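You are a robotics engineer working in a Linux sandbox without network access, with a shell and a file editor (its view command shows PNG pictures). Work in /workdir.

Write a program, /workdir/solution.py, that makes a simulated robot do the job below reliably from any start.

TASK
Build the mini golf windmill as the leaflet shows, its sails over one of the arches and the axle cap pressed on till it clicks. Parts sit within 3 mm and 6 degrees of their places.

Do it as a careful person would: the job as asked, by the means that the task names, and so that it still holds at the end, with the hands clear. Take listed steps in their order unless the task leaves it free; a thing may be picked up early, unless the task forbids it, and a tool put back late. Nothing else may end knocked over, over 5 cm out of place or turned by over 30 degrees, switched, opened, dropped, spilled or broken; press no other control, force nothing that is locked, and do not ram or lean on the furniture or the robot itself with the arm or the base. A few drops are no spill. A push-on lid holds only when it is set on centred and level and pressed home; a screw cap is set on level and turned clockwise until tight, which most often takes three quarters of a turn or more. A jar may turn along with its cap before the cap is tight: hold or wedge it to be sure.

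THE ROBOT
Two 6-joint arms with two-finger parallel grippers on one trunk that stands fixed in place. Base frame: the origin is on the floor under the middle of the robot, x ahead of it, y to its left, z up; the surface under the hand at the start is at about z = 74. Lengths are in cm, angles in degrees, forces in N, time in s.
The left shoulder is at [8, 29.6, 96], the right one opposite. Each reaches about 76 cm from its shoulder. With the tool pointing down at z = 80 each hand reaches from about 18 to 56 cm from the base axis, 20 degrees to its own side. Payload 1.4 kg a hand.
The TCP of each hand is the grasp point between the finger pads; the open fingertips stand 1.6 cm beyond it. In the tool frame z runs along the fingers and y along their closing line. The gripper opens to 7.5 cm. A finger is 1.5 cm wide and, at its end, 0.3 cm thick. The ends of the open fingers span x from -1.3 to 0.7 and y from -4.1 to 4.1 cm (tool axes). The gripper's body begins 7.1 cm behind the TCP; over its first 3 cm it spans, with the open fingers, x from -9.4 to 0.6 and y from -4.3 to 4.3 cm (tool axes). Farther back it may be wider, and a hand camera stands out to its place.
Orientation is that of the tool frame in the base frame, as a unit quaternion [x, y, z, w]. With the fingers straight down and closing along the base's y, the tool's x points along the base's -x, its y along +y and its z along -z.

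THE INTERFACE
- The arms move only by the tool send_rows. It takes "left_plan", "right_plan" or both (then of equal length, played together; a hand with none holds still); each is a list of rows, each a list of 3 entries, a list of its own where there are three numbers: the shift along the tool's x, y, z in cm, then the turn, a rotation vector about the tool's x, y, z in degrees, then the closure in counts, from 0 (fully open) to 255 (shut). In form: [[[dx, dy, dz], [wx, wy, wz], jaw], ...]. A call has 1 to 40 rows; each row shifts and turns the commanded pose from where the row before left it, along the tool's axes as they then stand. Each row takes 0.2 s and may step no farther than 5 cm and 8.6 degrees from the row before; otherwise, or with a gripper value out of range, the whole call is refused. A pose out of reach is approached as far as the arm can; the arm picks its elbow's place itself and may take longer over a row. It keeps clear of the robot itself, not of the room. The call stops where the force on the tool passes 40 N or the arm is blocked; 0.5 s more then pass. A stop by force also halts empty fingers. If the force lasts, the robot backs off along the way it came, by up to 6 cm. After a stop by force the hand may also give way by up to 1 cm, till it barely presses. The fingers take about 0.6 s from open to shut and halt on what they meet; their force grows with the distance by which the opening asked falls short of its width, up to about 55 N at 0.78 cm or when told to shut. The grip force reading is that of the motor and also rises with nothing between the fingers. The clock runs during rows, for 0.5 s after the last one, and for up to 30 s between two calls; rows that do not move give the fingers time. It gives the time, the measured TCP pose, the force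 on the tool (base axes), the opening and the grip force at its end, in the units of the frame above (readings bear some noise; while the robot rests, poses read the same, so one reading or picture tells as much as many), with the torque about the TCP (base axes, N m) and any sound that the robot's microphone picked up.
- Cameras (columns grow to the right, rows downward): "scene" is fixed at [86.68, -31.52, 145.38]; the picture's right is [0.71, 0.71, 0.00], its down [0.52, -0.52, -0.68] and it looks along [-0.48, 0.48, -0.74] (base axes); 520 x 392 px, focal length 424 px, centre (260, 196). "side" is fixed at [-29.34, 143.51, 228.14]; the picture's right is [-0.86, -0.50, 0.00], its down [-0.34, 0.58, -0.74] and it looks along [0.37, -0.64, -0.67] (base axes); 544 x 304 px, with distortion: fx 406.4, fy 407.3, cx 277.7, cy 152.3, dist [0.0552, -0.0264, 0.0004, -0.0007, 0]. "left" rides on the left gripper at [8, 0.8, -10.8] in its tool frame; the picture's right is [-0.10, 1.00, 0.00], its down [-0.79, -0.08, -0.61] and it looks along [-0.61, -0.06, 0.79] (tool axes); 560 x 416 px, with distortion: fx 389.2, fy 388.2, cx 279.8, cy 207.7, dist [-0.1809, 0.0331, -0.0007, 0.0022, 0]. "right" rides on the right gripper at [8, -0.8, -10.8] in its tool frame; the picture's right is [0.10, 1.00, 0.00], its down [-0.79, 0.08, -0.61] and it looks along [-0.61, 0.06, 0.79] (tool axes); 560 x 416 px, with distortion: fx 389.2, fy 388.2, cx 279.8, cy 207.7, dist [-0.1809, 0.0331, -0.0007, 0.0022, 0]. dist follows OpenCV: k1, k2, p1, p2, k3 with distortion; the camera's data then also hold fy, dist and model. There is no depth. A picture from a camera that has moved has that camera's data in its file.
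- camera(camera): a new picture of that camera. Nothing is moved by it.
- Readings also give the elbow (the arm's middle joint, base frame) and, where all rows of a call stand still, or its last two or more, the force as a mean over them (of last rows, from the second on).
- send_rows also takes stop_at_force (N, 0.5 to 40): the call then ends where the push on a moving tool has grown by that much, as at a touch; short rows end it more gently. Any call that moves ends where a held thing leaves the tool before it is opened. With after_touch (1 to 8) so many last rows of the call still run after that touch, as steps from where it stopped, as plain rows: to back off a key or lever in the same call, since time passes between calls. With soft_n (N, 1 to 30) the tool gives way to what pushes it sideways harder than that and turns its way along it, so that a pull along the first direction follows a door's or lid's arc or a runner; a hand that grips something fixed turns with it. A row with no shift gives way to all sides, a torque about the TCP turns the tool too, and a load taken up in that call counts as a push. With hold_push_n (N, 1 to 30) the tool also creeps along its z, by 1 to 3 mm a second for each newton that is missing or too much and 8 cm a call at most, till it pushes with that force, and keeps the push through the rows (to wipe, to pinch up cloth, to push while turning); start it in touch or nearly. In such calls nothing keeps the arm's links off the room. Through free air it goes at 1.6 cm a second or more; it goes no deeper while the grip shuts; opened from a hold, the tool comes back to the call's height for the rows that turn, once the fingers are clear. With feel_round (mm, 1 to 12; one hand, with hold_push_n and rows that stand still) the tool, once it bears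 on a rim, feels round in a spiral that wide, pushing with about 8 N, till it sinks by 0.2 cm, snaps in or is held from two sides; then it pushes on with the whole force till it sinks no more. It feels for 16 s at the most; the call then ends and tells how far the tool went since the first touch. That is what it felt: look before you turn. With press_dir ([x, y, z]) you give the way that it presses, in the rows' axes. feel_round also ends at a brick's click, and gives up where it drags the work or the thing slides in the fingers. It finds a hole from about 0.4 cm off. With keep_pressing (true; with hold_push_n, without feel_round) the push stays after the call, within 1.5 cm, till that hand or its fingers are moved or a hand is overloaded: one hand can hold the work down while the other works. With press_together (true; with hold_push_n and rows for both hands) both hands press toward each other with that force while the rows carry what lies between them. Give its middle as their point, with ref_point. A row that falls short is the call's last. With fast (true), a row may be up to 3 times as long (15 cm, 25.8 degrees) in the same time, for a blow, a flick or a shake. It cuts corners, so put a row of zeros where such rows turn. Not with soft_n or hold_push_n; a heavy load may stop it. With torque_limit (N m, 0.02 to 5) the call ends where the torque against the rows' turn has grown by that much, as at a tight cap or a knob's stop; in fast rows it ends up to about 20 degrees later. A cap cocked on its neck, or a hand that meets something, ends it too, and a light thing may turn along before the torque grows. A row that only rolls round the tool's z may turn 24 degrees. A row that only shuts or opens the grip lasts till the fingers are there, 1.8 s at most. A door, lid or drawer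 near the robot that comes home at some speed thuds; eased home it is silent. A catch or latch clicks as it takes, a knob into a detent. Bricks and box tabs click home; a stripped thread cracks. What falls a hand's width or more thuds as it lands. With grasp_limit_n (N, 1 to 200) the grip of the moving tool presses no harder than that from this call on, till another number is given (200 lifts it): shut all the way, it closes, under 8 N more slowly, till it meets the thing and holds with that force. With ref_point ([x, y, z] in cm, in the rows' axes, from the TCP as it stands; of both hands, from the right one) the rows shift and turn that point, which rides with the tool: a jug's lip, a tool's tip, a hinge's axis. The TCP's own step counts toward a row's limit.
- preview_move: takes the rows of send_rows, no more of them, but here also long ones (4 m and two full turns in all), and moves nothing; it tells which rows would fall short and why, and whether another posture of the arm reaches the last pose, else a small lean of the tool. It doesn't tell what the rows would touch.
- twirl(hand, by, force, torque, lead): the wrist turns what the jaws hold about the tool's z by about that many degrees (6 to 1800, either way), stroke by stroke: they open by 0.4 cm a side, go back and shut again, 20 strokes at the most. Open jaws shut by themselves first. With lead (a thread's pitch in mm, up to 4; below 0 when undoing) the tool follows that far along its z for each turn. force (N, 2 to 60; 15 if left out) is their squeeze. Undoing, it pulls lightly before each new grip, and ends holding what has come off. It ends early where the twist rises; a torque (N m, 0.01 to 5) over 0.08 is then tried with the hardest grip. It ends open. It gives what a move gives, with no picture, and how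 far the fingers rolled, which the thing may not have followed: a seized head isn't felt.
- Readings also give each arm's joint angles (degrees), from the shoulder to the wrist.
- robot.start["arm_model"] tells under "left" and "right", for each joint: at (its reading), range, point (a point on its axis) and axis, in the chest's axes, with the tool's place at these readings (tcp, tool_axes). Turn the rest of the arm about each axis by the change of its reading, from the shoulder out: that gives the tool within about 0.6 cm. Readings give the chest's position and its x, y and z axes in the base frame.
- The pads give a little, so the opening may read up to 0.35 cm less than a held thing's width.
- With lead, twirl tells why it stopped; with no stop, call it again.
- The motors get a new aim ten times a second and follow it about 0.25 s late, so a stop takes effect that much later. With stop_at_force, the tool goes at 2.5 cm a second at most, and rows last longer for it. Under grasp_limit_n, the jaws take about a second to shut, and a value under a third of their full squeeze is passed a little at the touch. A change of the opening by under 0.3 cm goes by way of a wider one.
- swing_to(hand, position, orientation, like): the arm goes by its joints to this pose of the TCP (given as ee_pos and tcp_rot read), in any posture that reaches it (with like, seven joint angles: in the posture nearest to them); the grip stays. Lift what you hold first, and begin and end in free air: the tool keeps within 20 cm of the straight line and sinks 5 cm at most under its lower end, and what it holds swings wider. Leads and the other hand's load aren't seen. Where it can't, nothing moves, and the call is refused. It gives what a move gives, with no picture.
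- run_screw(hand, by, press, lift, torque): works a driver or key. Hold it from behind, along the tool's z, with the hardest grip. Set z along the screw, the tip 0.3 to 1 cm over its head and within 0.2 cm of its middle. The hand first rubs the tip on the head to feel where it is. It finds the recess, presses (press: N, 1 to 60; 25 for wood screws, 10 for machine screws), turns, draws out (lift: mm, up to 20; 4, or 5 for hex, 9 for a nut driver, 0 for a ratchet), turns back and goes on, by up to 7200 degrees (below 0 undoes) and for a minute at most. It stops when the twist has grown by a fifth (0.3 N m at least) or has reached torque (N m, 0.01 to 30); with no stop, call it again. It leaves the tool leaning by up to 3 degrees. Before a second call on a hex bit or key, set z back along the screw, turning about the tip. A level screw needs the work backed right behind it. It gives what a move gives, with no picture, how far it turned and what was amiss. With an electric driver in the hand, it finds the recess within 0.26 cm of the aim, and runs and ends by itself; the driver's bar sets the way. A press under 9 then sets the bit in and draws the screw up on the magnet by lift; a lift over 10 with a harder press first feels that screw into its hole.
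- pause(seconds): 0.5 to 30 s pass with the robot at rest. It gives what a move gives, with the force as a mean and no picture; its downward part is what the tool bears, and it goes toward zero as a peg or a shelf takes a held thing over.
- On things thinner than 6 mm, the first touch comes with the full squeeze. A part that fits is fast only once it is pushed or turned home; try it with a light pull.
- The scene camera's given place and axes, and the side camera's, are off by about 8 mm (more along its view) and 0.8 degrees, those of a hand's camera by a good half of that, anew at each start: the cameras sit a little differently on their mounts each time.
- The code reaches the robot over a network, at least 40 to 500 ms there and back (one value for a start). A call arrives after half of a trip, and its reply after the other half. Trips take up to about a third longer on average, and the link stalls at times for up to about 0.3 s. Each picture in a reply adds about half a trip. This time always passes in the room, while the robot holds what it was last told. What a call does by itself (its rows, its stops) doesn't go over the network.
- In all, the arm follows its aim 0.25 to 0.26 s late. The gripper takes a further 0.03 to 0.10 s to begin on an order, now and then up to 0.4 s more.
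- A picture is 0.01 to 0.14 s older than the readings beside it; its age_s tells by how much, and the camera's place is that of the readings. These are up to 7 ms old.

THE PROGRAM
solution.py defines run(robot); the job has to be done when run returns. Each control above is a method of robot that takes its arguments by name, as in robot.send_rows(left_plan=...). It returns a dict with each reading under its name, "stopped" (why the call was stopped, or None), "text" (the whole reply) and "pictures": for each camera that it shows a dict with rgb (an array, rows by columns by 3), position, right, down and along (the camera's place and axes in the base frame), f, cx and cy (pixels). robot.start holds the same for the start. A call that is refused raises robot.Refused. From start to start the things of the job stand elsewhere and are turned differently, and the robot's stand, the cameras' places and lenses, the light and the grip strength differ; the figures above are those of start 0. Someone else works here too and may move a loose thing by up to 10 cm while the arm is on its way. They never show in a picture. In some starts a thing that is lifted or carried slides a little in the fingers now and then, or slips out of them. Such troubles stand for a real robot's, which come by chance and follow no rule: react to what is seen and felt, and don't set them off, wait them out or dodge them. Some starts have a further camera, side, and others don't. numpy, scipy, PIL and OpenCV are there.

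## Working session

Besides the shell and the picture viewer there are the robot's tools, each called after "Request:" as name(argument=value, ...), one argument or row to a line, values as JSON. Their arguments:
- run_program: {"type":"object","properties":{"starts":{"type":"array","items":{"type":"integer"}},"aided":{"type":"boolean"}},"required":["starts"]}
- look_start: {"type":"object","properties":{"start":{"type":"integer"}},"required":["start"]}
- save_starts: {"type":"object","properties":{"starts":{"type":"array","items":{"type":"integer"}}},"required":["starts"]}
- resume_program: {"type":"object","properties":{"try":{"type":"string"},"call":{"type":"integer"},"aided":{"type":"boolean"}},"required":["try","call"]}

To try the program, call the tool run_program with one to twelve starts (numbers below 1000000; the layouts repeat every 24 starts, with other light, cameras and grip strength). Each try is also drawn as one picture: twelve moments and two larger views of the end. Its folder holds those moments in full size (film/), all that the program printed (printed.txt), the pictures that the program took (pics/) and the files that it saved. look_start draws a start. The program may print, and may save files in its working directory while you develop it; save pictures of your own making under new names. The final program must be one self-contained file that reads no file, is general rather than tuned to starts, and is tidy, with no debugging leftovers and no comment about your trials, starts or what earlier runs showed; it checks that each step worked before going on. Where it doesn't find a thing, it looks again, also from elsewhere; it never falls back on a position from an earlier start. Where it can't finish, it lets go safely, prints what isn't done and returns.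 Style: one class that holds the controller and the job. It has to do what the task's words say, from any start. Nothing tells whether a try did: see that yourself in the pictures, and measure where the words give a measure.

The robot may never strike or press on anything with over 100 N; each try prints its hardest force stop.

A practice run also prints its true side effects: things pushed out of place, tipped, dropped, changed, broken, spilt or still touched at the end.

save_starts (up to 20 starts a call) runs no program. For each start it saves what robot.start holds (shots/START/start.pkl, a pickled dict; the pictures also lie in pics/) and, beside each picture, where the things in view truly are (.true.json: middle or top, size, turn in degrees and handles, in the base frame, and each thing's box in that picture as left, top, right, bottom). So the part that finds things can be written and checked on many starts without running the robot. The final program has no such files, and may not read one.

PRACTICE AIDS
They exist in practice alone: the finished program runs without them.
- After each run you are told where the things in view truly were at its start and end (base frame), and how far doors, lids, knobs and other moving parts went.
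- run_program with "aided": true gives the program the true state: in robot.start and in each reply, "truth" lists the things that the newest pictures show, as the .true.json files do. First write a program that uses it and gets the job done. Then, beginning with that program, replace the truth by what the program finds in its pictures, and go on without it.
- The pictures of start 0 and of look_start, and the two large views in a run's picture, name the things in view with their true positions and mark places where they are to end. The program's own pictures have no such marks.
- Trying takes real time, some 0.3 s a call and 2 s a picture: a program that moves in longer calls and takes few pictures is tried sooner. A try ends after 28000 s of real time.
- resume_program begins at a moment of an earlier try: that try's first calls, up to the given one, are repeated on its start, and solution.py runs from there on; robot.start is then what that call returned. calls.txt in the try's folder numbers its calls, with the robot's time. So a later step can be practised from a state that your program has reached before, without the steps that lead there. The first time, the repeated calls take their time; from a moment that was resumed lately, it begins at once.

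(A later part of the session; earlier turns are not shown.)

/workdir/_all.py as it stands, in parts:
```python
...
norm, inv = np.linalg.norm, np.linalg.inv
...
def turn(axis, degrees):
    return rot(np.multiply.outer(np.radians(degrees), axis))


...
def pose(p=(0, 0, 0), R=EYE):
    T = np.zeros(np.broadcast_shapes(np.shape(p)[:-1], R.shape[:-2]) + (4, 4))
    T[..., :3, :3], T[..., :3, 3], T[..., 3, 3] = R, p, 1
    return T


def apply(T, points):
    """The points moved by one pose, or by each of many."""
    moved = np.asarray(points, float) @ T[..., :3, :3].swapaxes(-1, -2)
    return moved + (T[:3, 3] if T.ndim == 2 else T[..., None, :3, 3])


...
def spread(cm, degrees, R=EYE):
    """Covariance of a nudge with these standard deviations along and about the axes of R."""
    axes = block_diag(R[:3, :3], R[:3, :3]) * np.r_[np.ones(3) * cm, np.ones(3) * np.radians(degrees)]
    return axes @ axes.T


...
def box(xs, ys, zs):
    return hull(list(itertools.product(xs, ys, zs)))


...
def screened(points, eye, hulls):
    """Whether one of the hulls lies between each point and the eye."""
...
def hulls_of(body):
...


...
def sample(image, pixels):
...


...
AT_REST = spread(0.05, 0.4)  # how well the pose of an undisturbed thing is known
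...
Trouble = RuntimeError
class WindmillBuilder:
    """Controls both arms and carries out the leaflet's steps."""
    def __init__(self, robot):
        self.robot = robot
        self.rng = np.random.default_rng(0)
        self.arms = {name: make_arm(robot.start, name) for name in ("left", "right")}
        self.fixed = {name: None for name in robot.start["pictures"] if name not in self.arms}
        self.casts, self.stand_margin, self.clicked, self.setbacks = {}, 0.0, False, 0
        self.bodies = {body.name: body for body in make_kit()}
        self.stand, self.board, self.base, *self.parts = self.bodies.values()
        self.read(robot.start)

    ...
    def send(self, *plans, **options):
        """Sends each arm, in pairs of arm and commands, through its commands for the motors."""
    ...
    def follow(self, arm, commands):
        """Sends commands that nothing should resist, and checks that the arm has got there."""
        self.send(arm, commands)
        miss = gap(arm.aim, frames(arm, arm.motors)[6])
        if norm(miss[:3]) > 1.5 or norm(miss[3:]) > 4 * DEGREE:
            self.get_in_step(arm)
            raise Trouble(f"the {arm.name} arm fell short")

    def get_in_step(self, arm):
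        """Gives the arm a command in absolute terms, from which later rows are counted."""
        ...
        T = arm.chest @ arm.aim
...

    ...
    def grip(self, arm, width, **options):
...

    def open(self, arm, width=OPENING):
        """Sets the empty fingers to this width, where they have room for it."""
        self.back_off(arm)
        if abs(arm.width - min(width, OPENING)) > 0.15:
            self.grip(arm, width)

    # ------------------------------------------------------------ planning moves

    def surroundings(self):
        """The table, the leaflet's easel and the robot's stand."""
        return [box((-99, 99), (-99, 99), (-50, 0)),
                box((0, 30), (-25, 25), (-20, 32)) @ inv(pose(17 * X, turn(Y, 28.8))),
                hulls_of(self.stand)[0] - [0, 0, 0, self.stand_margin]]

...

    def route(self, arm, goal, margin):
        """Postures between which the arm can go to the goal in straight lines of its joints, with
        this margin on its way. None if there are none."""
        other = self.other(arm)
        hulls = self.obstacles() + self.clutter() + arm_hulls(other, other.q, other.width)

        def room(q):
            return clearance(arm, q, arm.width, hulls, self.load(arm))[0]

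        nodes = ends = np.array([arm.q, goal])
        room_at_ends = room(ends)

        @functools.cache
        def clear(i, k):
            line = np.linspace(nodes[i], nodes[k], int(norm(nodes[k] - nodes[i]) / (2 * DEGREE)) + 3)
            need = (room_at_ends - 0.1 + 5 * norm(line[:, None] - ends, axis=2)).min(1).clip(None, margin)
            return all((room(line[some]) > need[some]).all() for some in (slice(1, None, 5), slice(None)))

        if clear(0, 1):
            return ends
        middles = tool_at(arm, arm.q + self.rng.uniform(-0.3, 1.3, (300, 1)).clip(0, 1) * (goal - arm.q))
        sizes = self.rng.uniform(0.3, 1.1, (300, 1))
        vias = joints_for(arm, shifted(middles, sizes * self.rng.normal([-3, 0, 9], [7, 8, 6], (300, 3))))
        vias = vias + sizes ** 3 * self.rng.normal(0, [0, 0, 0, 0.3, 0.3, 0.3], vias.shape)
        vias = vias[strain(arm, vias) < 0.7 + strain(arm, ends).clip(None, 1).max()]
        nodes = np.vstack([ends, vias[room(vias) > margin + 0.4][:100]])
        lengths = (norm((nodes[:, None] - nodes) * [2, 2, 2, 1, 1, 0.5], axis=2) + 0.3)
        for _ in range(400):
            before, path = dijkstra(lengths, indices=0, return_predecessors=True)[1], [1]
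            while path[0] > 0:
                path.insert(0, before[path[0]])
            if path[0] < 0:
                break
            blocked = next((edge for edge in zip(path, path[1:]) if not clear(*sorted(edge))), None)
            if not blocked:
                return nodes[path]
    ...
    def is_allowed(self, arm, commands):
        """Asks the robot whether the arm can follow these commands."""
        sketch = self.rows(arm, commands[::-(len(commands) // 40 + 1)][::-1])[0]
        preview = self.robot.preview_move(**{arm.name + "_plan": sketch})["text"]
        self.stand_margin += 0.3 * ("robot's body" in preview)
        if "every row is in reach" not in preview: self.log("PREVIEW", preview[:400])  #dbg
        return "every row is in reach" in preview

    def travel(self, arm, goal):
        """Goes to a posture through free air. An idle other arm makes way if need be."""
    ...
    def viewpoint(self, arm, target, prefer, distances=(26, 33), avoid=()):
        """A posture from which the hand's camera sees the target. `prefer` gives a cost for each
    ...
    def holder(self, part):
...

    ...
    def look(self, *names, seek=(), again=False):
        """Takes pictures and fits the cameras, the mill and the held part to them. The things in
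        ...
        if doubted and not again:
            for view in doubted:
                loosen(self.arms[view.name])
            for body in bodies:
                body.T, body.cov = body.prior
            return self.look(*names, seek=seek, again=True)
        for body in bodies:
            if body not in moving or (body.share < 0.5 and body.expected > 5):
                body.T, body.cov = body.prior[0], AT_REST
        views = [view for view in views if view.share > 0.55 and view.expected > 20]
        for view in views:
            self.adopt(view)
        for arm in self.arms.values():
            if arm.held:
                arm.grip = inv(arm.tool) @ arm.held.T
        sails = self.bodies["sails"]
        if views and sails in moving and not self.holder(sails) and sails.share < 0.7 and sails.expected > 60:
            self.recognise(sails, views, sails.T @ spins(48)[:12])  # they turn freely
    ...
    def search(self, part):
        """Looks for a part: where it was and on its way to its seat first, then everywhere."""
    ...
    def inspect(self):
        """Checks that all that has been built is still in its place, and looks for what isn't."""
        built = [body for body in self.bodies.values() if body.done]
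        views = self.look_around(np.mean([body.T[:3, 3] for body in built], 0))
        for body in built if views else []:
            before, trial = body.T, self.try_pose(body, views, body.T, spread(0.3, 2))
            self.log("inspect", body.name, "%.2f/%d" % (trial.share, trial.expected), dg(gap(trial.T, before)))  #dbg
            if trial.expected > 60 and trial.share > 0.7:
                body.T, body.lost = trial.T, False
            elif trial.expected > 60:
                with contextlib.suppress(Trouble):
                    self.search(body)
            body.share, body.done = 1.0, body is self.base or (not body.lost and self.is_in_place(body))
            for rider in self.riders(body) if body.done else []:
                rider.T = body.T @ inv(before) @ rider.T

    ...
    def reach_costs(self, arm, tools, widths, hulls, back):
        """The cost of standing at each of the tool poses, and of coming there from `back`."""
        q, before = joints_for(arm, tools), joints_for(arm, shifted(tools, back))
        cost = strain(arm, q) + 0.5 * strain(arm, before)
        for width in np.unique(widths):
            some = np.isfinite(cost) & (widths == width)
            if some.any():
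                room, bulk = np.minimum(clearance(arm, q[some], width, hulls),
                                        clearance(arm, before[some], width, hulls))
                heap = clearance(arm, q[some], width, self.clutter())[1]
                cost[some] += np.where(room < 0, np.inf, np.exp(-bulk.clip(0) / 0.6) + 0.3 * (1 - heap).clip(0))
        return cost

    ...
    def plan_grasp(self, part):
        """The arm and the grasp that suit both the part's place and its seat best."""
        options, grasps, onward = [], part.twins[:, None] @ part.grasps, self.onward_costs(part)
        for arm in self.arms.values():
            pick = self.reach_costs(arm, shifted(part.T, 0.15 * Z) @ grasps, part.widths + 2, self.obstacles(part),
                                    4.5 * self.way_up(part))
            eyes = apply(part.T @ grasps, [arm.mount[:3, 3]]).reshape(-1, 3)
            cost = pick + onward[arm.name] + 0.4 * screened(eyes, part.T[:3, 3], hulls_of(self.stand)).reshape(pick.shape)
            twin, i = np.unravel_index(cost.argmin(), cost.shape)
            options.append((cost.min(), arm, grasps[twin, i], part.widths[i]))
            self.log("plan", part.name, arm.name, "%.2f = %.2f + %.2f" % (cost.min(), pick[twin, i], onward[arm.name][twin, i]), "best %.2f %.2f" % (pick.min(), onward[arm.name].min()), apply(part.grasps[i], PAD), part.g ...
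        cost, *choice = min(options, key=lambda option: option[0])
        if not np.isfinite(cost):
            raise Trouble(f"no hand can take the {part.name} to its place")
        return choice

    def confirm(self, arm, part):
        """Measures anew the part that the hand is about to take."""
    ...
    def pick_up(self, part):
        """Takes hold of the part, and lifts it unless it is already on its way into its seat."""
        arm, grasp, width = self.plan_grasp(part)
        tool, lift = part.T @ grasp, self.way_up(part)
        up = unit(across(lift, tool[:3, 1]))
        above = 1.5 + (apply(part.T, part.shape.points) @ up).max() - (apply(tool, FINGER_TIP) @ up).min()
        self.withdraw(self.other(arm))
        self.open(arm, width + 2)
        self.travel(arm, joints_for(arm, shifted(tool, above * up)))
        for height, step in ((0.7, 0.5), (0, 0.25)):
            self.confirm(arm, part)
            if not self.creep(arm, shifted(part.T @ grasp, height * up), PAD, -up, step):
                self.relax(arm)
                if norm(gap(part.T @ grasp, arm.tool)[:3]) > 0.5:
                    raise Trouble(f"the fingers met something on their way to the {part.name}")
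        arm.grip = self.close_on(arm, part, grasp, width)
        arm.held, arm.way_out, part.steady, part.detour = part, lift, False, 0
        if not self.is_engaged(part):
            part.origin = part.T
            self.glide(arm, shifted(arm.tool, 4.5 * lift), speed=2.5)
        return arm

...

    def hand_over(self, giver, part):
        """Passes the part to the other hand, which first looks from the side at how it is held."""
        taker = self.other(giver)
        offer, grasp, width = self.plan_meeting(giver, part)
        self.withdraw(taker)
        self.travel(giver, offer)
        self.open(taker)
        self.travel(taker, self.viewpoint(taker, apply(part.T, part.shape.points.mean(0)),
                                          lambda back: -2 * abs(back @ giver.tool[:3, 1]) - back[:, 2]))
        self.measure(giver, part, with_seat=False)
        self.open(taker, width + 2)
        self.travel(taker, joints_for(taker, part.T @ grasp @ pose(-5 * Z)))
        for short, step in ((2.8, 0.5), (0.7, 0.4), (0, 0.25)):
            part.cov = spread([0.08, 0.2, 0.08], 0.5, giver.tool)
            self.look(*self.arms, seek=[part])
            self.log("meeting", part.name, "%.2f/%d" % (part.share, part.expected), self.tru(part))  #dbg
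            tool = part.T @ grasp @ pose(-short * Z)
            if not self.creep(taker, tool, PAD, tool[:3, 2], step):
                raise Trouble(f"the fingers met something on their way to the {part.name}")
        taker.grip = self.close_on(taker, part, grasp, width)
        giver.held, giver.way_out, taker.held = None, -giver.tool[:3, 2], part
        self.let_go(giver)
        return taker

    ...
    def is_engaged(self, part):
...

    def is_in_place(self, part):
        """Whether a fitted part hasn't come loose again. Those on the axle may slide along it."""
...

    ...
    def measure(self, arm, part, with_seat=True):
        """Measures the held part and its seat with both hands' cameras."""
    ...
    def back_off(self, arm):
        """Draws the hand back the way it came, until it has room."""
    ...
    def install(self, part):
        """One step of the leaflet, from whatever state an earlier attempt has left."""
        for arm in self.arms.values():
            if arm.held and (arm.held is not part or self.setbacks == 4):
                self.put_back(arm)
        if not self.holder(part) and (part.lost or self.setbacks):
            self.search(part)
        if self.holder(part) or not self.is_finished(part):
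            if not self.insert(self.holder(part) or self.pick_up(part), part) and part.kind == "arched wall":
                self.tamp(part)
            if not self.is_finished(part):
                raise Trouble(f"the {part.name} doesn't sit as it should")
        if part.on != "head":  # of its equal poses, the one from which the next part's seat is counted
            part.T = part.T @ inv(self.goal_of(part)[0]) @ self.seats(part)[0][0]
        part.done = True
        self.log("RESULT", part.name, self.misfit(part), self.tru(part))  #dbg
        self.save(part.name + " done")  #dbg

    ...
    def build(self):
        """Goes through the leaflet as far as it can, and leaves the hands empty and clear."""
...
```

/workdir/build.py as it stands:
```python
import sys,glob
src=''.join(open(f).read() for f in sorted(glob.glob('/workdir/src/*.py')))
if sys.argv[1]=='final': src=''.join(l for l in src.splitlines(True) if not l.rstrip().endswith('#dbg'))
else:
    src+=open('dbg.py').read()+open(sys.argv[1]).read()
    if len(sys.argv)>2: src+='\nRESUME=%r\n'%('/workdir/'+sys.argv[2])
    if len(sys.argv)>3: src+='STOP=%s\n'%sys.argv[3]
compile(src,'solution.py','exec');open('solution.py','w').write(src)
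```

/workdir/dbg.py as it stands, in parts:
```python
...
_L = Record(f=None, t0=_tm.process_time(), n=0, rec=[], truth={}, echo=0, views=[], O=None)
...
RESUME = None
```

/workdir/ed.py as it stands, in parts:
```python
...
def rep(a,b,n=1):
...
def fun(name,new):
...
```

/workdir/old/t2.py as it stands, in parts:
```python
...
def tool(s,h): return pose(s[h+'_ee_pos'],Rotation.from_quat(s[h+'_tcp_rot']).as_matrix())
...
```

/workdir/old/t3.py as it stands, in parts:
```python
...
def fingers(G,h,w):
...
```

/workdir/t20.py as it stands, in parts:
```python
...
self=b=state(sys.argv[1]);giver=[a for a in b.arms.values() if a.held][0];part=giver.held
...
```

View /workdir/v/a.png

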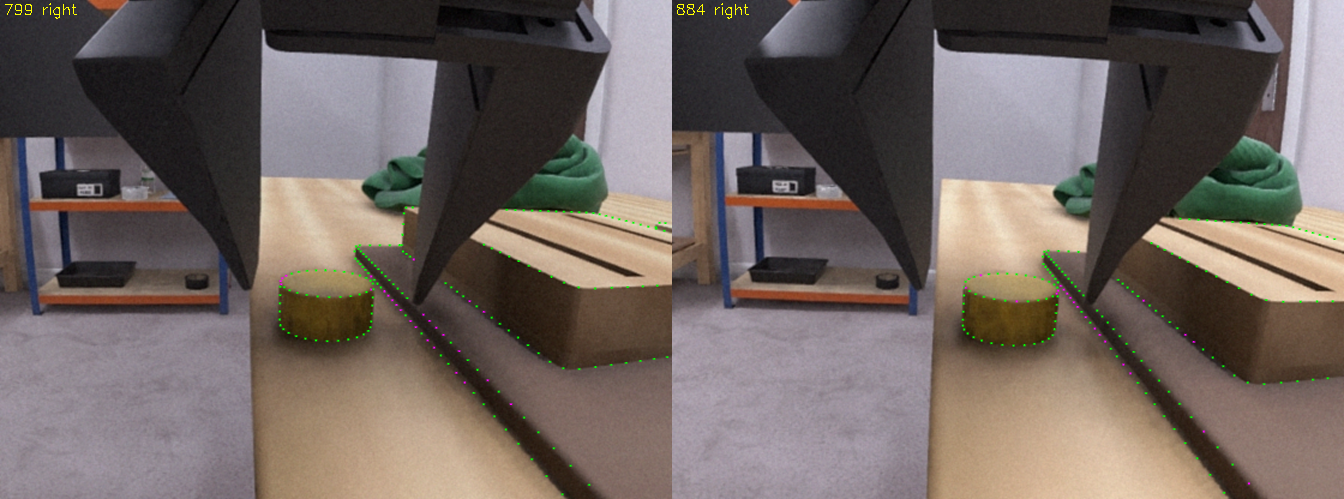

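```bash
cd /workdir && cp -r src old/src_0945 && cat t32.py | head -30 && python3 - <<'E'
from ed import *
rep('''        self.casts, self.stand_margin, self.clicked, self.setbacks = {}, 0.0, False, 0''','''        self.casts, self.clicked, self.setbacks = {}, False, 0''')
rep('''                box((0, 30), (-25, 25), (-20, 32)) @ inv(pose(17 * X, turn(Y, 28.8))),
                hulls_of(self.stand)[0] - [0, 0, 0, self.stand_margin]]''','''                box((0, 30), (-25, 25), (-20, 32)) @ inv(pose(17 * X, turn(Y, 28.8))),
                hulls_of(self.stand)[0]]''')
rep('''        self.stand_margin += 0.3 * ("robot's body" in preview)
''','')
rep('''    def route(self, arm, goal, margin):
        """Postures between which the arm can go to the goal in straight lines of its joints, with
        this margin on its way. None if there are none."""''','''    def route(self, arm, goal, margin, direct):
        """Postures between which the arm can go to the goal in straight lines of its joints, with
        this margin on its way, and in a single line only if `direct`. None if there are none."""''')
rep('''        if clear(0, 1):
            return ends''','''        if direct and clear(0, 1):
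            return ends''')
rep('''        lengths = (norm((nodes[:, None] - nodes) * [2, 2, 2, 1, 1, 0.5], axis=2) + 0.3)
''','''        lengths = norm((nodes[:, None] - nodes) * [2, 2, 2, 1, 1, 0.5], axis=2) + 0.3
        lengths[:2, :2] = np.inf
''')
rep('''        self.back_off(arm)
        for margin in (1.8, 1.8, 1.8, 1.2, 1.2, 1.2, 0.7, 0.7):
            stops = self.route(arm, goal, margin)
''','''        self.back_off(arm)
        direct = True
        for margin in (1.8, 1.8, 1.8, 1.2, 1.2, 1.2, 0.7, 0.7):
            stops = self.route(arm, goal, margin, direct)
            direct &= stops is None
''')
rep('''                cost[some] += np.where(room < 0, np.inf, np.exp(-bulk.clip(0) / 0.6) + 0.3 * (1 - heap).clip(0))
''','''                tightness = np.exp(-bulk.clip(0) / 0.6) + 0.5 * np.exp(-room.clip(0) / 0.15)
                cost[some] += np.where(room < 0, np.inf, tightness + 0.3 * (1 - heap).clip(0))
''')
rep('''            cost = pick + onward[arm.name] + 0.4 * screened(eyes, part.T[:3, 3], hulls_of(self.stand)).reshape(pick.shape)
''','''            blind = screened(eyes, part.T[:3, 3], hulls_of(self.stand)).reshape(pick.shape)
            cost = pick + onward[arm.name] + 0.4 * blind + 0.25 * self.setbacks * self.rng.random(pick.shape)
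''')
rep('''        """The arm and the grasp that suit both the part's place and its seat best."""''','''        """The arm and the grasp that suit both the part's place and its seat best. With each setback,
        chance has more of a say."""''')
fun('confirm','''    def confirm(self, arm, part, may_be_hidden):
        """Measures anew the part that the hand is about to take."""
        for cameras in ([arm.name], [*self.arms, *self.fixed]):
            part.cov = part.cov + spread([0.2, 0.2, 0.05], [0.5, 0.5, 2])
            self.look(*cameras, seek=[part])
            self.log("confirm", part.name, "%.2f/%d" % (part.share, part.expected), part.T[:3, 3], self.tru(part))  #dbg
            if part.steady or (part.share > 0.65 if part.expected > 12 else may_be_hidden):
                return
        raise Trouble(f"the {part.name} isn't seen where it was")
''')
rep('''            self.confirm(arm, part)
''','''            self.confirm(arm, part, may_be_hidden=height == 0)
''')
rep('''            body.share, body.done = 1.0, body is self.base or (not body.lost and self.is_in_place(body))
''','''            if trial.expected > 60 and body is not self.base:
                body.done = not body.lost and self.is_in_place(body)
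            body.share = 1.0
''')
rep('''                body.T, body.cov = body.prior[0], AT_REST
''','''                support = self.bodies[body.on] if body.done and body.on else self.board
                body.T, body.cov = support.T @ inv(support.prior[0]) @ body.prior[0], AT_REST
''')
E
sed -n '/^def fit/,/^def [a-z]*[^t](/p' src/f_see.py
```

```text
import os;os.environ['OMP_NUM_THREADS']=os.environ['OPENBLAS_NUM_THREADS']='1'
src=open('t3.py').read().split("if __name__")[0];exec(src)
for n in map(int,sys.argv[2:]):
  for off in eval(sys.argv[1]):
    b=ideal(n);t=time.time();row=[]
    for a in b.arms.values(): a.errors[3]=off*DEGREE;a.errors[2]=.4*DEGREE;a.base=nudge(a.base,np.array([0,0,-.4,0,-.9*DEGREE,0]));set_motors(a,a.motors)
    for p in b.parts:
        out.clear()
        if p.T is None or (n!=12 and p.name not in('first plain wall','second plain wall','first arched wall','deck')): row.append('')
        else:
            try:
                a,g,w=b.plan_grasp(p);c=min(float(o[3].split()[0]) for o in out);row.append('%s%3.0f %4.1f '%(a.name[0],np.degrees(np.arccos(-g[2,2]*(1 if len(p.twins)<40 or g[2,2]<0 else -1))),c))
                if p.name=='first arched wall': row.append(str(b.seat_costs(a,p,g[None],w).min((1,2)))+str(apply(g,PAD)))
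            except Trouble: row.append(' FAIL     ')
        p.T=b.seats(p)[0][0]
    print('%2d'%n,off,getb(truth(n))[1][:2].round(),'%.0fs'%(time.time()-t),*row)
def fit(views, bodies, others=(), seek=()):
    """Moves the views and the bodies within their covariances until the bodies' edges lie on those
    in the pictures, and narrows the covariances. The things in `seek` may be many pixels off.
    Notes on each thing how much of its edges was to be `expected` and what `share` was found."""
    things = views + bodies
    priors = [thing.T for thing in things]
    for thing in seek:
        if thing in views:
            lock(thing, [thing], [b for b in bodies if b not in seek], bodies + list(others))
        else:
            lock(thing, views, [thing] + thing.riders, bodies + list(others))
    info = block_diag(*[inv(thing.cov) for thing in things])
    for widths in ((3.0, 2.0, 2.0), (1.5, 1.2, 1.2)):
        edges = joined([find_edges(view, bodies, others, 4) for view in views])
        own = np.c_[edges.view[:, None] == range(len(views)), edges.body[:, None] == range(len(bodies))]
        J = np.hstack([edge_terms(edges, thing.T) * own[:, [i]] * (-1 if i < len(views) else 1)
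                       for i, thing in enumerate(things)])
        group = np.unique(edges.edge * len(views) + edges.view, return_inverse=True)[1]
        pull = info @ np.concatenate([gap(prior, thing.T) for prior, thing in zip(priors, things)])
        d = np.zeros(len(pull))
        for width in widths:
            aim, suits = match(edges.offset, edges.strength, J @ d, width)
            # The points of one edge share their error, so a long edge counts less than its length.
            w = suits * edges.weight
            w = w / (0.4 ** 2 + 0.25 ** 2 * np.bincount(group, w)[group])
            cov = inv(info + (J.T * w) @ J)
            d = cov @ (pull + (w * aim) @ J)
        for thing, step in zip(things, d.reshape(-1, 6)):
            thing.T = nudge(thing.T, step)
    found = edges.weight * (match(edges.offset, edges.strength, J @ d, 1.5)[1] > 0.15)
    for i, thing in enumerate(things):
        thing.cov = cov[6 * i:6 * i + 6, 6 * i:6 * i + 6]
        thing.expected = edges.weight @ own[:, i]
        thing.share = found @ own[:, i] / (thing.expected + 1e-6)


def resemblance(view, shape, R, spots, margin):
```

```bash
cd /workdir && python3 - <<'E'
from ed import *
rep('''                support = self.bodies[body.on] if body.done and body.on else self.board
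                body.T, body.cov = support.T @ inv(support.prior[0]) @ body.prior[0], AT_REST
''','''                body.T, body.cov = body.prior[0], AT_REST
                if body.done and (support := self.bodies.get(body.on)) in bodies:
                    body.T = support.T @ inv(support.prior[0]) @ body.T
''')
rep('''            self.get_in_step(arm)
            raise Trouble(f"the {arm.name} arm fell short")''','''            self.get_in_step(arm)
            arm.way_out = Z
            raise Trouble(f"the {arm.name} arm fell short")''')
rep('''        self.open(taker)
        self.travel(taker, self.viewpoint(taker, apply(part.T, part.shape.points.mean(0)),
                                          lambda back: -2 * abs(back @ giver.tool[:3, 1]) - back[:, 2]))
        self.measure(giver, part, with_seat=False)
''','''        self.examine(giver, part)
''')
rep('''    def hand_over(self, giver, part):
        """Passes the part to the other hand, which first looks from the side at how it is held."""
''','''    def examine(self, arm, part):
        """Has the other hand look from the side at how the part lies in the fingers."""
        other = self.other(arm)
        self.open(other)
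        self.travel(other, self.viewpoint(other, apply(part.T, part.shape.points.mean(0)),
                                          lambda back: -2 * abs(back @ arm.tool[:3, 1]) - back[:, 2]))
        self.measure(arm, part, with_seat=False)

    def hand_over(self, giver, part):
        """Passes the part to the other hand."""
''')
rep('''        if not self.holder(part) and (part.lost or self.setbacks):
            self.search(part)
''','''        if self.holder(part) and not self.is_engaged(part):
            self.examine(self.holder(part), part)
        if not self.holder(part) and (part.lost or self.setbacks):
            self.search(part)
''')
E
grep -n "^Record\|^class\|^import\|^from" src/*.py; sed -n '/^def lock/,/^def fit/p' src/f_see.py; cat t3.py | tail -22
```

```text
src/a_geom.py:6:import contextlib
src/a_geom.py:7:import functools
src/a_geom.py:8:import itertools
src/a_geom.py:9:import re
src/a_geom.py:10:from types import SimpleNamespace as Record
src/a_geom.py:12:import cv2
src/a_geom.py:13:import numpy as np
src/a_geom.py:14:from scipy import ndimage
src/a_geom.py:15:from scipy.linalg import block_diag
src/a_geom.py:16:from scipy.sparse.csgraph import dijkstra
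src/a_geom.py:17:from scipy.spatial.transform import Rotation
src/h_class.py:6:class WindmillBuilder:
def lock(thing, views, bodies, others):
    """Moves a view, or a body with its riders, within its covariance to where the edges roughly agree."""
    prior, sign = thing.T, -1 if thing in views else 1
    edges = joined([find_edges(view, bodies, others, 1) for view in views])
    if edges.weight.sum() < 4:
        return
    J = edge_terms(edges, thing.T)
    doubt = np.sqrt(((J @ thing.cov) * J).sum(1))
    doubts = [np.percentile(np.r_[0, doubt[edges.view == i]], 80) for i in range(len(views))]
    for factor, limit in ((2.5, 60), (0.7, 16)):
        if factor * max(doubts) > 3:
            edges = joined([find_edges(view, bodies, others, np.clip(factor * doubt, 3, limit))
                            for view, doubt in zip(views, doubts)])
            if edges.weight.sum() >= 4:
                J = sign * edge_terms(edges, thing.T)
                move = nudge(thing.T, best_nudge(J, edges, gap(prior, thing.T), thing.cov)) @ inv(thing.T)
                for moved in bodies if sign > 0 else views:
                    moved.T = move @ moved.T


def fit(views, bodies, others=(), seek=()):
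def ideal(n):
    b=WindmillBuilder(Still(load(n)));T=truth(n);O=getb(T)[1]+[0,0,74]
    for a in b.arms.values(): a.base=shifted(a.base,-O);set_motors(a,a.motors)
    b.stand.T=pose(-O)
    for t in T:
        for nm,k,dz,dy in[('mill deck','deck',1.4,90),('sail cross','sails',.9,45),('tower tube','tube',0,0),('cork spacer','spacer',0,0),('yellow axle cap','cap',.62,0)]:
            if t['name']==nm: b.bodies[k].T=pose(t['centre']-O-Z*dz,turn(Z,t['yaw']+dy)@turn(Y,90*(t['tilt']>80)))
    for p in b.bodies.values(): p.lost=p.T is None
    return b
if __name__=='__main__':
  for n in (map(int,sys.argv[1:]) if sys.argv[1:] else range(24)):
    b=ideal(n);t=time.time();row=[]
    for p in b.parts:
        out.clear()
        if p.T is None: row.append('   none   ')
        else:
            try:
                a,g,w=b.plan_grasp(p);c=min(float(o[3].split()[0]) for o in out);row.append('%s%3.0f %4.1f '%(a.name[0],np.degrees(np.arccos(-g[2,2]*(1 if len(p.twins)<40 or g[2,2]<0 else -1))),c))
            except Trouble: row.append(' FAIL     ')
        p.T=b.seats(p)[0][0]
    print('%2d'%n,getb(truth(n))[1][:2].round(),'%.0fs'%(time.time()-t),*row)
  print([len(p.grasps) for p in b.parts])
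```

```bash
cd /workdir && export OMP_NUM_THREADS=1 OPENBLAS_NUM_THREADS=1; (python3 t3.py 0 2 4 7 11 > /tmp/a.txt &  python3 t3.py 12 14 15 18 23 > /tmp/b.txt; wait); cat /tmp/a.txt /tmp/b.txt
cat > m8.py <<'E'
DROPS = {}
def main(b):
    import random
    rnd = random.Random(int(abs(b.reply["left_ee_pos"][0] * 1000 + b.reply["right_ee_pos"][1] * 77777)) + SEED)
    todo = set(NAMES or rnd.sample([p.name for p in b.parts], COUNT))
    print("will drop", todo)
    follow = WindmillBuilder.follow
    def dropping(self, arm, commands):
        if arm.held and arm.held.name in todo and (sys._getframe(1).f_code.co_name == "travel" or rnd.random() < .3):
            todo.discard(arm.held.name); k = max(1, int(len(commands) * rnd.uniform(.15, 1)))
            self.send(arm, commands[:k]); self.log("DROP", arm.held.name, arm.held.T[:3, 3], lvl=0)
            self.grip(arm, arm.width + .8); self.grip(arm, 0); arm.in_step = False
            raise Trouble("dropped")
        return follow(self, arm, commands)
    WindmillBuilder.follow = dropping
    if RESUME: WindmillBuilder.survey = lambda self: None
    if STOP: b.parts = b.parts[:STOP]
    b.build()
    print("t", b.reply["t"], "cpu %.0f" % (_tm.process_time() - _L.t0))
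import sys
STOP = 0; SEED = 0; COUNT = 4; NAMES = None
E
python3 build.py m8.py
```

```text
 0 [49.  9.] 10s l 40  0.2  l 30  0.1  l 30  2.8  l 36  1.0  r 40  0.8  l 40  0.3  l 42  0.3  l 20  0.5  r 10  0.1  r 10  0.2 
 2 [ 39. -11.] 11s r 40  0.2  l 30  0.2  r 21  0.4  r 18  0.2  r 20  0.1  r 30  0.3  r 18  0.4  l 20  0.8  r 30  0.3  l 20  0.6 
 4 [49.  4.] 11s l 40  0.3  l 30  0.2  l 33  3.0  l 42  0.9  r 40  0.4  l 40  0.2  l 48  0.3  rnan  0.5  r 10  0.1  l  0  0.4 
 7 [49. -6.] 10s l 40  1.4  l 40  0.3  r 63  2.6  r 42  0.8  r 40  0.3  r 40  0.2  r 45  0.3  r 10  0.6  r 10  0.1  r 10  0.2 
11 [ 39. -11.] 10s r 40  0.2  l 30  0.2  r 21  0.4  r 18  0.2  r 20  0.1  l 90  2.5  r 18  0.4  l 10  1.4  r 30  0.3  l 20  0.4 
[304, 304, 720, 720, 284, 44, 378, 14, 43, 22]
12 [34.  9.] 11s l 20  0.1  l 10  0.0  l 18  0.4  l 15  0.7  r 30  0.2  r 40  0.2  l 12  0.6  l 20  1.7  r 20  0.2  l 30  0.7 
14 [39. -6.] 11s l 40  0.3  l 30  0.1  r 24  0.6  r 21  0.3  r 20  0.1  r 30  0.1  r 18  0.8  l 20  0.9  r 30  0.2  l 20  0.6 
15 [ 44. -11.] 11s r 40  0.3  l 40  0.3  r 42  0.9  r 21  0.3  r 30  0.2  r 30  0.1  r 33  0.2  r 20  0.6  r 20  0.2  l 40  0.5 
18 [39.  9.] 11s l 20  0.1  l 20  0.1  l 21  0.5  l 18  0.4  r 30  0.2  l 20  0.1  l 18  0.5  l 20  0.9  r 20  0.2  r 20  0.3 
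23 [44.  9.] 11s l 30  0.1  l 20  0.1  l 42  1.1  l 18  0.4  r 40  0.3  r 50  0.3  l 33  0.2  r 10  0.5  r 10  0.2  l 10  0.7 
[304, 304, 720, 720, 284, 44, 378, 14, 43, 22]/workdir/t3.py:21: RuntimeWarning: invalid value encountered in arccos
  a,g,w=b.plan_grasp(p);c=min(float(o[3].split()[0]) for o in out);row.append('%s%3.0f %4.1f '%(a.name[0],np.degrees(np.arccos(-g[2,2]*(1 if len(p.twins)<40 or g[2,2]<0 else -1))),c))
```

Request:
run_program(
  starts=[3,9,17,19],
  aided=true,
)

```text
start 3: the program ran to its end; ended at 733 s after 395 calls; force stops 0; side effects: none; picture: runs/033_start3/film.png
truly, at the start (base frame, cm): plain mill wall middle [52.0, 27.0, 80.0], turned 0.0 degrees; arched mill wall middle [33.5, 24.0, 78.7], turned -90.0 degrees; plain mill wall middle [52.0, 21.0, 80.0], turned 0.0 degrees; arched mill wall middle [39.5, 24.0, 78.7], turned -90.0 degrees; mill deck middle [53.0, -15.5, 76.0], turned -90.0 degrees; tower tube middle [32.9, 37.5, 78.5], turned 59.0 degrees; mill head middle [34.2, 5.5, 78.9], turned -90.0 degrees; cork spacer middle [25.6, -2.3, 74.8], turned 162.0 degrees; sail cross middle [33.2, -16.8, 75.5], turned -2.0 degrees; yellow axle cap middle [35.1, 12.5, 75.2], turned 2.0 degrees; green long-sleeved shirt middle [43.1, 45.1, 76.6], its own corners (two of the hem, then the upper outer ends) [[38.5, 44.5, 74.3], [38.0, 48.9, 74.1], [45.6, 51.2, 75.6], [51.0, 41.5, 74.4]], the middle of its top edge [46.4, 54.9, 74.2], 17% lying open; windmill work board middle [44.0, 4.0, 75.5], turned -90.0 degrees; windmill base middle [50.5, 4.0, 75.5], turned -90.0 degrees; red t-shirt middle [40.2, -38.0, 76.2], its own corners (two of the hem, then the upper outer ends) [[35.1, -40.4, 74.3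], [40.6, -37.4, 74.2], [43.4, -44.2, 74.1], [35.8, -26.5, 74.1]], the middle of its top edge [44.7, -34.5, 74.2], 22% lying open
truly, at the end (base frame, cm): plain mill wall middle [52.0, 27.0, 80.0], turned 0.0 degrees; arched mill wall middle [33.5, 24.0, 78.7], turned -90.0 degrees; plain mill wall middle [52.9, 14.8, 79.5], turned -1.0 degrees; arched mill wall middle [39.5, 24.0, 78.7], turned -90.0 degrees; mill deck middle [53.0, -15.5, 76.0], turned -90.0 degrees; tower tube middle [32.9, 37.5, 78.5], turned 59.0 degrees; mill head middle [34.2, 5.5, 78.9], turned -90.0 degrees; cork spacer middle [25.6, -2.3, 74.8], turned 162.0 degrees; sail cross middle [33.2, -16.8, 75.5], turned -2.0 degrees; yellow axle cap middle [35.1, 12.5, 75.2], turned 2.0 degrees; red t-shirt middle [40.2, -38.0, 76.2], its own corners (two of the hem, then the upper outer ends) [[35.1, -40.4, 74.3], [40.6, -37.4, 74.2], [43.4, -44.2, 74.1], [35.8, -26.5, 74.1]], the middle of its top edge [44.7, -34.5, 74.2], 22% lying open; green long-sleeved shirt middle [43.1, 45.1, 76.6], its own corners (two of the hem, then the upper outer ends) [[38.5, 44.5, 74.3], [38.0, 48.9, 74.1], [45.6, 51.2, 75.6], [51.0, 41.5, 74.4]], the middle of its top edge [46.4, 54.9, 74.2], 17% lying open; windmill work board middle [44.0, 4.0, 75.5], turned -90.0 degrees; folded t-shirt middle [66.1, -35.0, 77.1], turned -89.0 degrees; folded t-shirt middle [66.0, -35.9, 75.0], turned -91.0 degrees; windmill base middle [50.5, 4.0, 75.5], turned -90.0 degrees
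will drop {'head', 'tube', 'first plain wall', 'second plain wall'}
DROP first plain wall [ 9.14 10.86  6.48]
Setback: dropped
Setback: the first plain wall can't be found
Setback: the first plain wall can't be found
Setback: the first plain wall can't be found
FOUND first plain wall [-12.96  21.55   0.33] [0.06 0.97 0.21] False
Setback: no hand can take the first plain wall to its place
FOUND first plain wall [-12.64  22.1   -0.07] [0.02 0.99 0.13] False
Setback: no hand can take the first plain wall to its place
FOUND first plain wall [11.18 22.25  0.72] [ 0.05  1.   -0.04] False
Setback: no hand can take the first plain wall to its place
FOUND first plain wall [11.1  22.26  0.74] [ 0.06  1.   -0.02] True
Setback: no hand can take the first plain wall to its place
Not done: first plain wall, second plain wall, first arched wall, second arched wall, deck, tube, head, spacer, sails, cap.
t 732.5 cpu 101

start 9: the program ran to its end; ended at 1019 s after 736 calls; force stops 0; side effects: none; picture: runs/033_start9/film.png
truly, at the start (base frame, cm): plain mill wall middle [52.0, 22.0, 80.0], turned 0.0 degrees; arched mill wall middle [33.5, 19.0, 78.7], turned -90.0 degrees; plain mill wall middle [52.0, 16.0, 80.0], turned 0.0 degrees; arched mill wall middle [39.5, 19.0, 78.7], turned -90.0 degrees; mill deck middle [53.0, -20.5, 76.0], turned -90.0 degrees; tower tube middle [35.5, 8.5, 79.1], turned -90.0 degrees; mill head middle [34.2, 0.5, 78.9], turned -90.0 degrees; cork spacer middle [26.8, -0.9, 74.8], turned 179.0 degrees; sail cross middle [34.7, -19.6, 75.5], turned -90.0 degrees; yellow axle cap middle [39.4, -7.4, 75.2], turned -135.0 degrees; green long-sleeved shirt middle [43.1, 40.1, 76.6], its own corners (two of the hem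, then the upper outer ends) [[38.5, 39.5, 74.3], [38.0, 43.9, 74.1], [45.6, 46.2, 75.6], [51.0, 36.5, 74.4]], the middle of its top edge [46.4, 49.9, 74.2], 17% lying open; windmill base middle [50.5, -1.0, 75.5], turned -90.0 degrees; windmill work board middle [44.0, -1.0, 75.5], turned -90.0 degrees; red t-shirt middle [40.2, -43.0, 76.2], its own corners (two of the hem, then the upper outer ends) [[35.1, -45.4, 74.3], [40.6, -42.4, 74.2], [43.4, -49.2, 74.1], [35.8, -31.5, 74.1]], the middle of its top edge [44.7, -39.5, 74.2], 22% lying open
truly, at the end (base frame, cm): plain mill wall middle [50.5, 2.7, 80.2], turned -1.0 degrees; arched mill wall middle [47.2, 2.7, 80.1], turned -92.0 degrees; plain mill wall middle [50.4, -5.0, 80.2], turned -1.0 degrees; arched mill wall middle [53.7, -1.2, 80.1], turned -91.0 degrees; mill deck middle [53.0, -20.5, 76.0], turned -90.0 degrees; tower tube middle [35.5, 8.5, 79.1], turned -90.0 degrees; mill head middle [34.2, 0.5, 78.9], turned -90.0 degrees; cork spacer middle [26.8, -0.9, 74.8], turned 179.0 degrees; sail cross middle [34.7, -19.6, 75.5], turned -90.0 degrees; yellow axle cap middle [39.4, -7.4, 75.2], turned -135.0 degrees; green long-sleeved shirt middle [43.1, 40.1, 76.6], its own corners (two of the hem, then the upper outer ends) [[38.5, 39.5, 74.3], [38.0, 43.9, 74.1], [45.6, 46.2, 75.6], [51.0, 36.5, 74.4]], the middle of its top edge [46.4, 49.9, 74.2], 17% lying open; red t-shirt middle [40.2, -43.0, 76.2], its own corners (two of the hem, then the upper outer ends) [[35.1, -45.4, 74.3], [40.6, -42.4, 74.2], [43.4, -49.2, 74.1], [35.8, -31.5, 74.1]], the middle of its top edge [44.7, -39.5, 74.2], 22% lying open; folded t-shirt middle [66.1, -40.0, 77.1], turned -89.0 degrees; windmill work board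 middle [44.0, -1.0, 75.5], turned -90.0 degrees; folded t-shirt middle [66.0, -40.9, 75.0], turned -91.0 degrees
will drop {'second arched wall', 'cap', 'deck', 'sails'}
RETRY first arched wall 3.75 [3.48 0.15 3.24]
SOUND right hand out of reach, approached as far as the arm can: row 1 (row 1: the arm would meet the other arm; short by 0.5 cm and 1.0 degrees)
SOUND right hand out of reach, approached as far as the arm can: row 2 (row 2: the arm would meet the other arm; short by 0.4 cm and 1.0 degrees)
FOUND first arched wall [ 9.67 -0.17  2.44] [-0.  0.  1.] False
DROP second arched wall [ 3.18  2.95 13.24]
SOUND heard: thud
Setback: dropped
Setback: the second arched wall can't be found
FOUND second arched wall [-10.06  20.48   0.69] [ 0.23 -0.02  0.97] False
Setback: the second arched wall isn't seen where it was
Setback: the second arched wall can't be found
Setback: the second arched wall can't be found
Setback: the second arched wall can't be found
Setback: the second arched wall can't be found
Setback: the second arched wall can't be found
Not done: second arched wall, deck, tube, head, spacer, sails, cap.
t 1019.3 cpu 148

start 17: the program ran to its end; ended at 1972 s after 1935 calls; force stops 0; side effects: mill cap is still touched; picture: runs/033_start17/film.png
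truly, at the start (base frame, cm): plain mill wall middle [47.0, 27.0, 80.0], turned 0.0 degrees; arched mill wall middle [28.5, 24.0, 78.7], turned -90.0 degrees; plain mill wall middle [47.0, 21.0, 80.0], turned 0.0 degrees; arched mill wall middle [34.5, 24.0, 78.7], turned -90.0 degrees; mill deck middle [48.0, -15.5, 76.0], turned -90.0 degrees; tower tube middle [30.5, 13.5, 79.1], turned -90.0 degrees; mill head middle [29.2, 5.5, 78.9], turned -90.0 degrees; cork spacer middle [20.6, 18.8, 74.8], turned -156.0 degrees; sail cross middle [32.5, -15.0, 75.5], turned -90.0 degrees; yellow axle cap middle [22.5, 13.7, 74.6], turned 138.0 degrees; windmill work board middle [39.0, 4.0, 75.5], turned -90.0 degrees; windmill base middle [45.5, 4.0, 75.5], turned -90.0 degrees; green long-sleeved shirt middle [38.1, 45.1, 76.6], its own corners (two of the hem, then the upper outer ends) [[33.5, 44.5, 74.3], [33.0, 48.9, 74.1], [40.6, 51.2, 75.6], [46.0, 41.5, 74.4]], the middle of its top edge [41.4, 54.9, 74.2], 17% lying open; windmill leaflet middle [67.3, 4.4, 87.3], turned -86.0 degrees; red t-shirt middle [35.2, -38.0, 76.2], its own corners (two of the hem, then the upper outer ends) [[30.1, -40.4, 74.3], [35.6, -37.4, 74.2], [38.4, -44.2, 74.1], [30.8, -26.5, 74.1]], the middle of its top edge [39.7, -34.5, 74.2], 22% lying open
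truly, at the end (base frame, cm): plain mill wall middle [45.6, 7.8, 80.2], turned 0.0 degrees; arched mill wall middle [42.4, 4.1, 80.1], turned -90.0 degrees; plain mill wall middle [45.6, 0.2, 80.2], turned 0.0 degrees; arched mill wall middle [48.8, 4.0, 80.1], turned -90.0 degrees; mill deck middle [45.7, 4.1, 85.3], turned -90.0 degrees; tower tube middle [45.6, 4.1, 89.0], turned -12.0 degrees; mill head middle [43.4, 4.2, 95.3], turned -91.0 degrees; cork spacer middle [42.4, 4.2, 95.4], turned -91.0 degrees; sail cross middle [40.7, 4.3, 95.4], turned 89.0 degrees; yellow axle cap middle [36.1, -35.5, 101.3], turned -32.0 degrees; red t-shirt middle [35.2, -38.0, 76.2], its own corners (two of the hem, then the upper outer ends) [[30.1, -40.4, 74.3], [35.6, -37.4, 74.2], [38.4, -44.2, 74.1], [30.8, -26.5, 74.1]], the middle of its top edge [39.7, -34.5, 74.2], 22% lying open; green long-sleeved shirt middle [38.1, 45.1, 76.6], its own corners (two of the hem, then the upper outer ends) [[33.5, 44.5, 74.3], [33.0, 48.9, 74.1], [40.6, 51.2, 75.6], [46.0, 41.5, 74.4]], the middle of its top edge [41.4, 54.9, 74.2], 17% lying open; folded t-shirt middle [61.1, -35.0, 77.1], turned -89.0 degrees; folded t-shirt middle [61.0, -35.9, 75.0], turned -91.0 degrees; windmill work board middle [39.0, 4.0, 75.5], turned -90.0 degrees; windmill base middle [45.5, 4.0, 75.5], turned -90.0 degrees
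will drop {'deck', 'cap', 'second arched wall', 'sails'}
DROP second arched wall [-10.42  20.15   2.32]
Setback: dropped
DROP deck [ 10.1  -12.92  12.18]
SOUND heard: thud
Setback: dropped
FOUND deck [  9.71 -13.14   1.83] [0.01 0.18 0.98] False
DROP sails [ -6.29 -19.13   3.42]
Setback: dropped
FOUND sails [ -6.46 -19.02   0.68] [0. 0. 1.] False
DROP cap [-7.64  8.62 15.78]
SOUND heard: thud
Setback: dropped
FOUND cap [-2.18 11.78  2.04] [-0.03  1.   -0.09] False
Setback: no hand can take the cap to its place
FOUND cap [-2.13 11.73  1.98] [-0.03  1.   -0.07] True
MEET cap 1.3737498889823516 [ -6.57   8.88  91.36  74.71  17.68 -68.73] [ 58.77  18.53 120.42 -38.6   18.61  77.87] [0.   0.   1.26]
RETRY cap 1.0 [1.04 0.34 3.05]
RETRY cap 1.0 [1.06 0.27 2.51]
RETRY cap 1.0 [1.05 0.28 2.75]
RETRY cap 1.0 [1.03 0.57 2.24]
RETRY cap 1.0 [1.03 0.75 3.34]
Setback: the cap doesn't find its way in
RETRY cap 1.0 [1.03 0.53 2.59]
RETRY cap 1.0 [1.01 0.27 2.69]
RETRY cap 1.0 [0.99 0.23 2.89]
RETRY cap 1.0 [1.02 0.52 2.85]
RETRY cap 1.0 [1.02 0.55 2.87]
Setback: the cap doesn't find its way in
Setback: the right arm has no free way
RETRY cap 1.0 [1.   0.17 3.06]
RETRY cap 1.0 [1.04 0.32 2.61]
RETRY cap 1.0 [1.02 0.34 3.05]
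RETRY cap 1.0 [1.03 0.42 2.88]
RETRY cap 1.0 [1.03 0.33 2.61]
Setback: the cap doesn't find its way in
RETRY cap 1.0 [1.   0.51 2.97]
RETRY cap 1.0 [0.99 0.38 2.7 ]
RETRY cap 1.0 [0.99 0.42 3.1 ]
RETRY cap 1.0 [1.05 0.44 2.59]
RETRY cap 1.0 [1.03 0.47 3.15]
Setback: the cap doesn't find its way in
RETRY cap 1.0 [1.03 0.32 3.01]
RETRY cap 1.0 [1.05 0.49 3.39]
RETRY cap 1.0 [1.07 0.52 2.88]
RETRY cap 1.0 [1.05 0.24 3.16]
RETRY cap 1.0 [1.04 0.24 3.12]
Setback: the cap doesn't find its way in
Setback: the right arm has no free way
Setback: the right arm has no free way
Setback: the right arm has no free way
Not done: cap.
t 1971.5 cpu 140

start 19: the program ran to its end; ended at 1349 s after 1188 calls; force stops 0; side effects: none; picture: runs/033_start19/film.png
truly, at the start (base frame, cm): plain mill wall middle [52.0, 17.0, 80.0], turned 0.0 degrees; arched mill wall middle [33.5, 14.0, 78.7], turned -90.0 degrees; plain mill wall middle [52.0, 11.0, 80.0], turned 0.0 degrees; arched mill wall middle [39.5, 14.0, 78.7], turned -90.0 degrees; mill deck middle [53.0, -25.5, 76.0], turned -90.0 degrees; tower tube middle [26.4, 12.8, 78.5], turned 133.0 degrees; mill head middle [34.2, -4.5, 78.9], turned -90.0 degrees; cork spacer middle [39.3, 23.0, 74.8], turned -178.0 degrees; sail cross middle [37.5, -25.0, 75.5], turned -90.0 degrees; yellow axle cap middle [25.9, -20.9, 74.6], turned -3.0 degrees; green long-sleeved shirt middle [43.1, 35.1, 76.6], its own corners (two of the hem, then the upper outer ends) [[38.5, 34.5, 74.3], [38.0, 38.9, 74.1], [45.6, 41.2, 75.6], [51.0, 31.5, 74.4]], the middle of its top edge [46.4, 44.9, 74.2], 17% lying open; windmill work board middle [44.0, -6.0, 75.5], turned -90.0 degrees; windmill base middle [50.5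, -6.0, 75.5], turned -90.0 degrees; red t-shirt middle [40.2, -48.0, 76.2], its own corners (two of the hem, then the upper outer ends) [[35.1, -50.4, 74.3], [40.6, -47.4, 74.2], [43.4, -54.2, 74.1], [35.8, -36.5, 74.1]], the middle of its top edge [44.7, -44.5, 74.2], 22% lying open
truly, at the end (base frame, cm): plain mill wall middle [50.6, -2.2, 80.2], turned 0.0 degrees; arched mill wall middle [47.4, -6.0, 80.1], turned -90.0 degrees; plain mill wall middle [50.6, -9.8, 80.2], turned 0.0 degrees; arched mill wall middle [53.8, -6.0, 80.1], turned -90.0 degrees; mill deck middle [50.7, -6.1, 85.3], turned -90.0 degrees; tower tube middle [50.7, -6.1, 89.0], turned 72.0 degrees; mill head middle [48.4, -6.1, 95.3], turned -89.0 degrees; cork spacer middle [47.4, -6.1, 95.4], turned -89.0 degrees; sail cross middle [45.6, -6.1, 95.4], turned -89.0 degrees; yellow axle cap middle [43.9, -6.1, 95.5], turned 91.0 degrees; green long-sleeved shirt middle [43.1, 35.1, 76.6], its own corners (two of the hem, then the upper outer ends) [[38.5, 34.5, 74.3], [38.0, 38.9, 74.1], [45.6, 41.2, 75.6], [51.0, 31.5, 74.4]], the middle of its top edge [46.4, 44.9, 74.2], 17% lying open; red t-shirt middle [40.2, -48.0, 76.2], its own corners (two of the hem, then the upper outer ends) [[35.1, -50.4, 74.3], [40.6, -47.4, 74.2], [43.4, -54.2, 74.1], [35.8, -36.5, 74.1]], the middle of its top edge [44.7, -44.5, 74.2], 22% lying open; folded t-shirt middle [66.1, -45.0, 77.1], turned -89.0 degrees; folded t-shirt middle [66.0, -45.9, 75.0], turned -91.0 degrees; windmill base middle [50.5, -6.0, 75.5], turned -90.0 degrees
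will drop {'first arched wall', 'second plain wall', 'tube', 'head'}
DROP second plain wall [ 7.79 22.96  2.89]
Setback: dropped
DROP first arched wall [-4.23 20.01  4.68]
Setback: dropped
FOUND first arched wall [-4.51 20.24  1.81] [0.01 0.15 0.99] False
FOUND first arched wall [ 9.72 -0.07  2.43] [ 0.01 -0.    1.  ] False
DROP tube [-17.6   19.08   4.78]
Setback: dropped
DROP head [-2.33  2.29 14.74]
SOUND heard: thud
Setback: dropped
FOUND head [-2.46  1.92  2.84] [-0.12  0.01  0.99] False
Setback: the spacer isn't seen where it was
FOUND spacer [-4.71 28.96  0.8 ] [0.01 0.   1.  ] True
FOUND spacer [ 1.56  0.39 21.45] [ 1.    0.04 -0.01] False
Setback: the spacer doesn't sit as it should
FOUND spacer [ 1.53  0.38 21.47] [ 1.    0.03 -0.02] True
RETRY sails 3.0 [2.99 0.14 2.17]
RETRY sails 3.0 [3.12 0.45 2.2 ]
RETRY sails 3.0 [3.09 0.5  2.95]
SOUND heard: snap
The windmill is built.
t 1348.5 cpu 78
```

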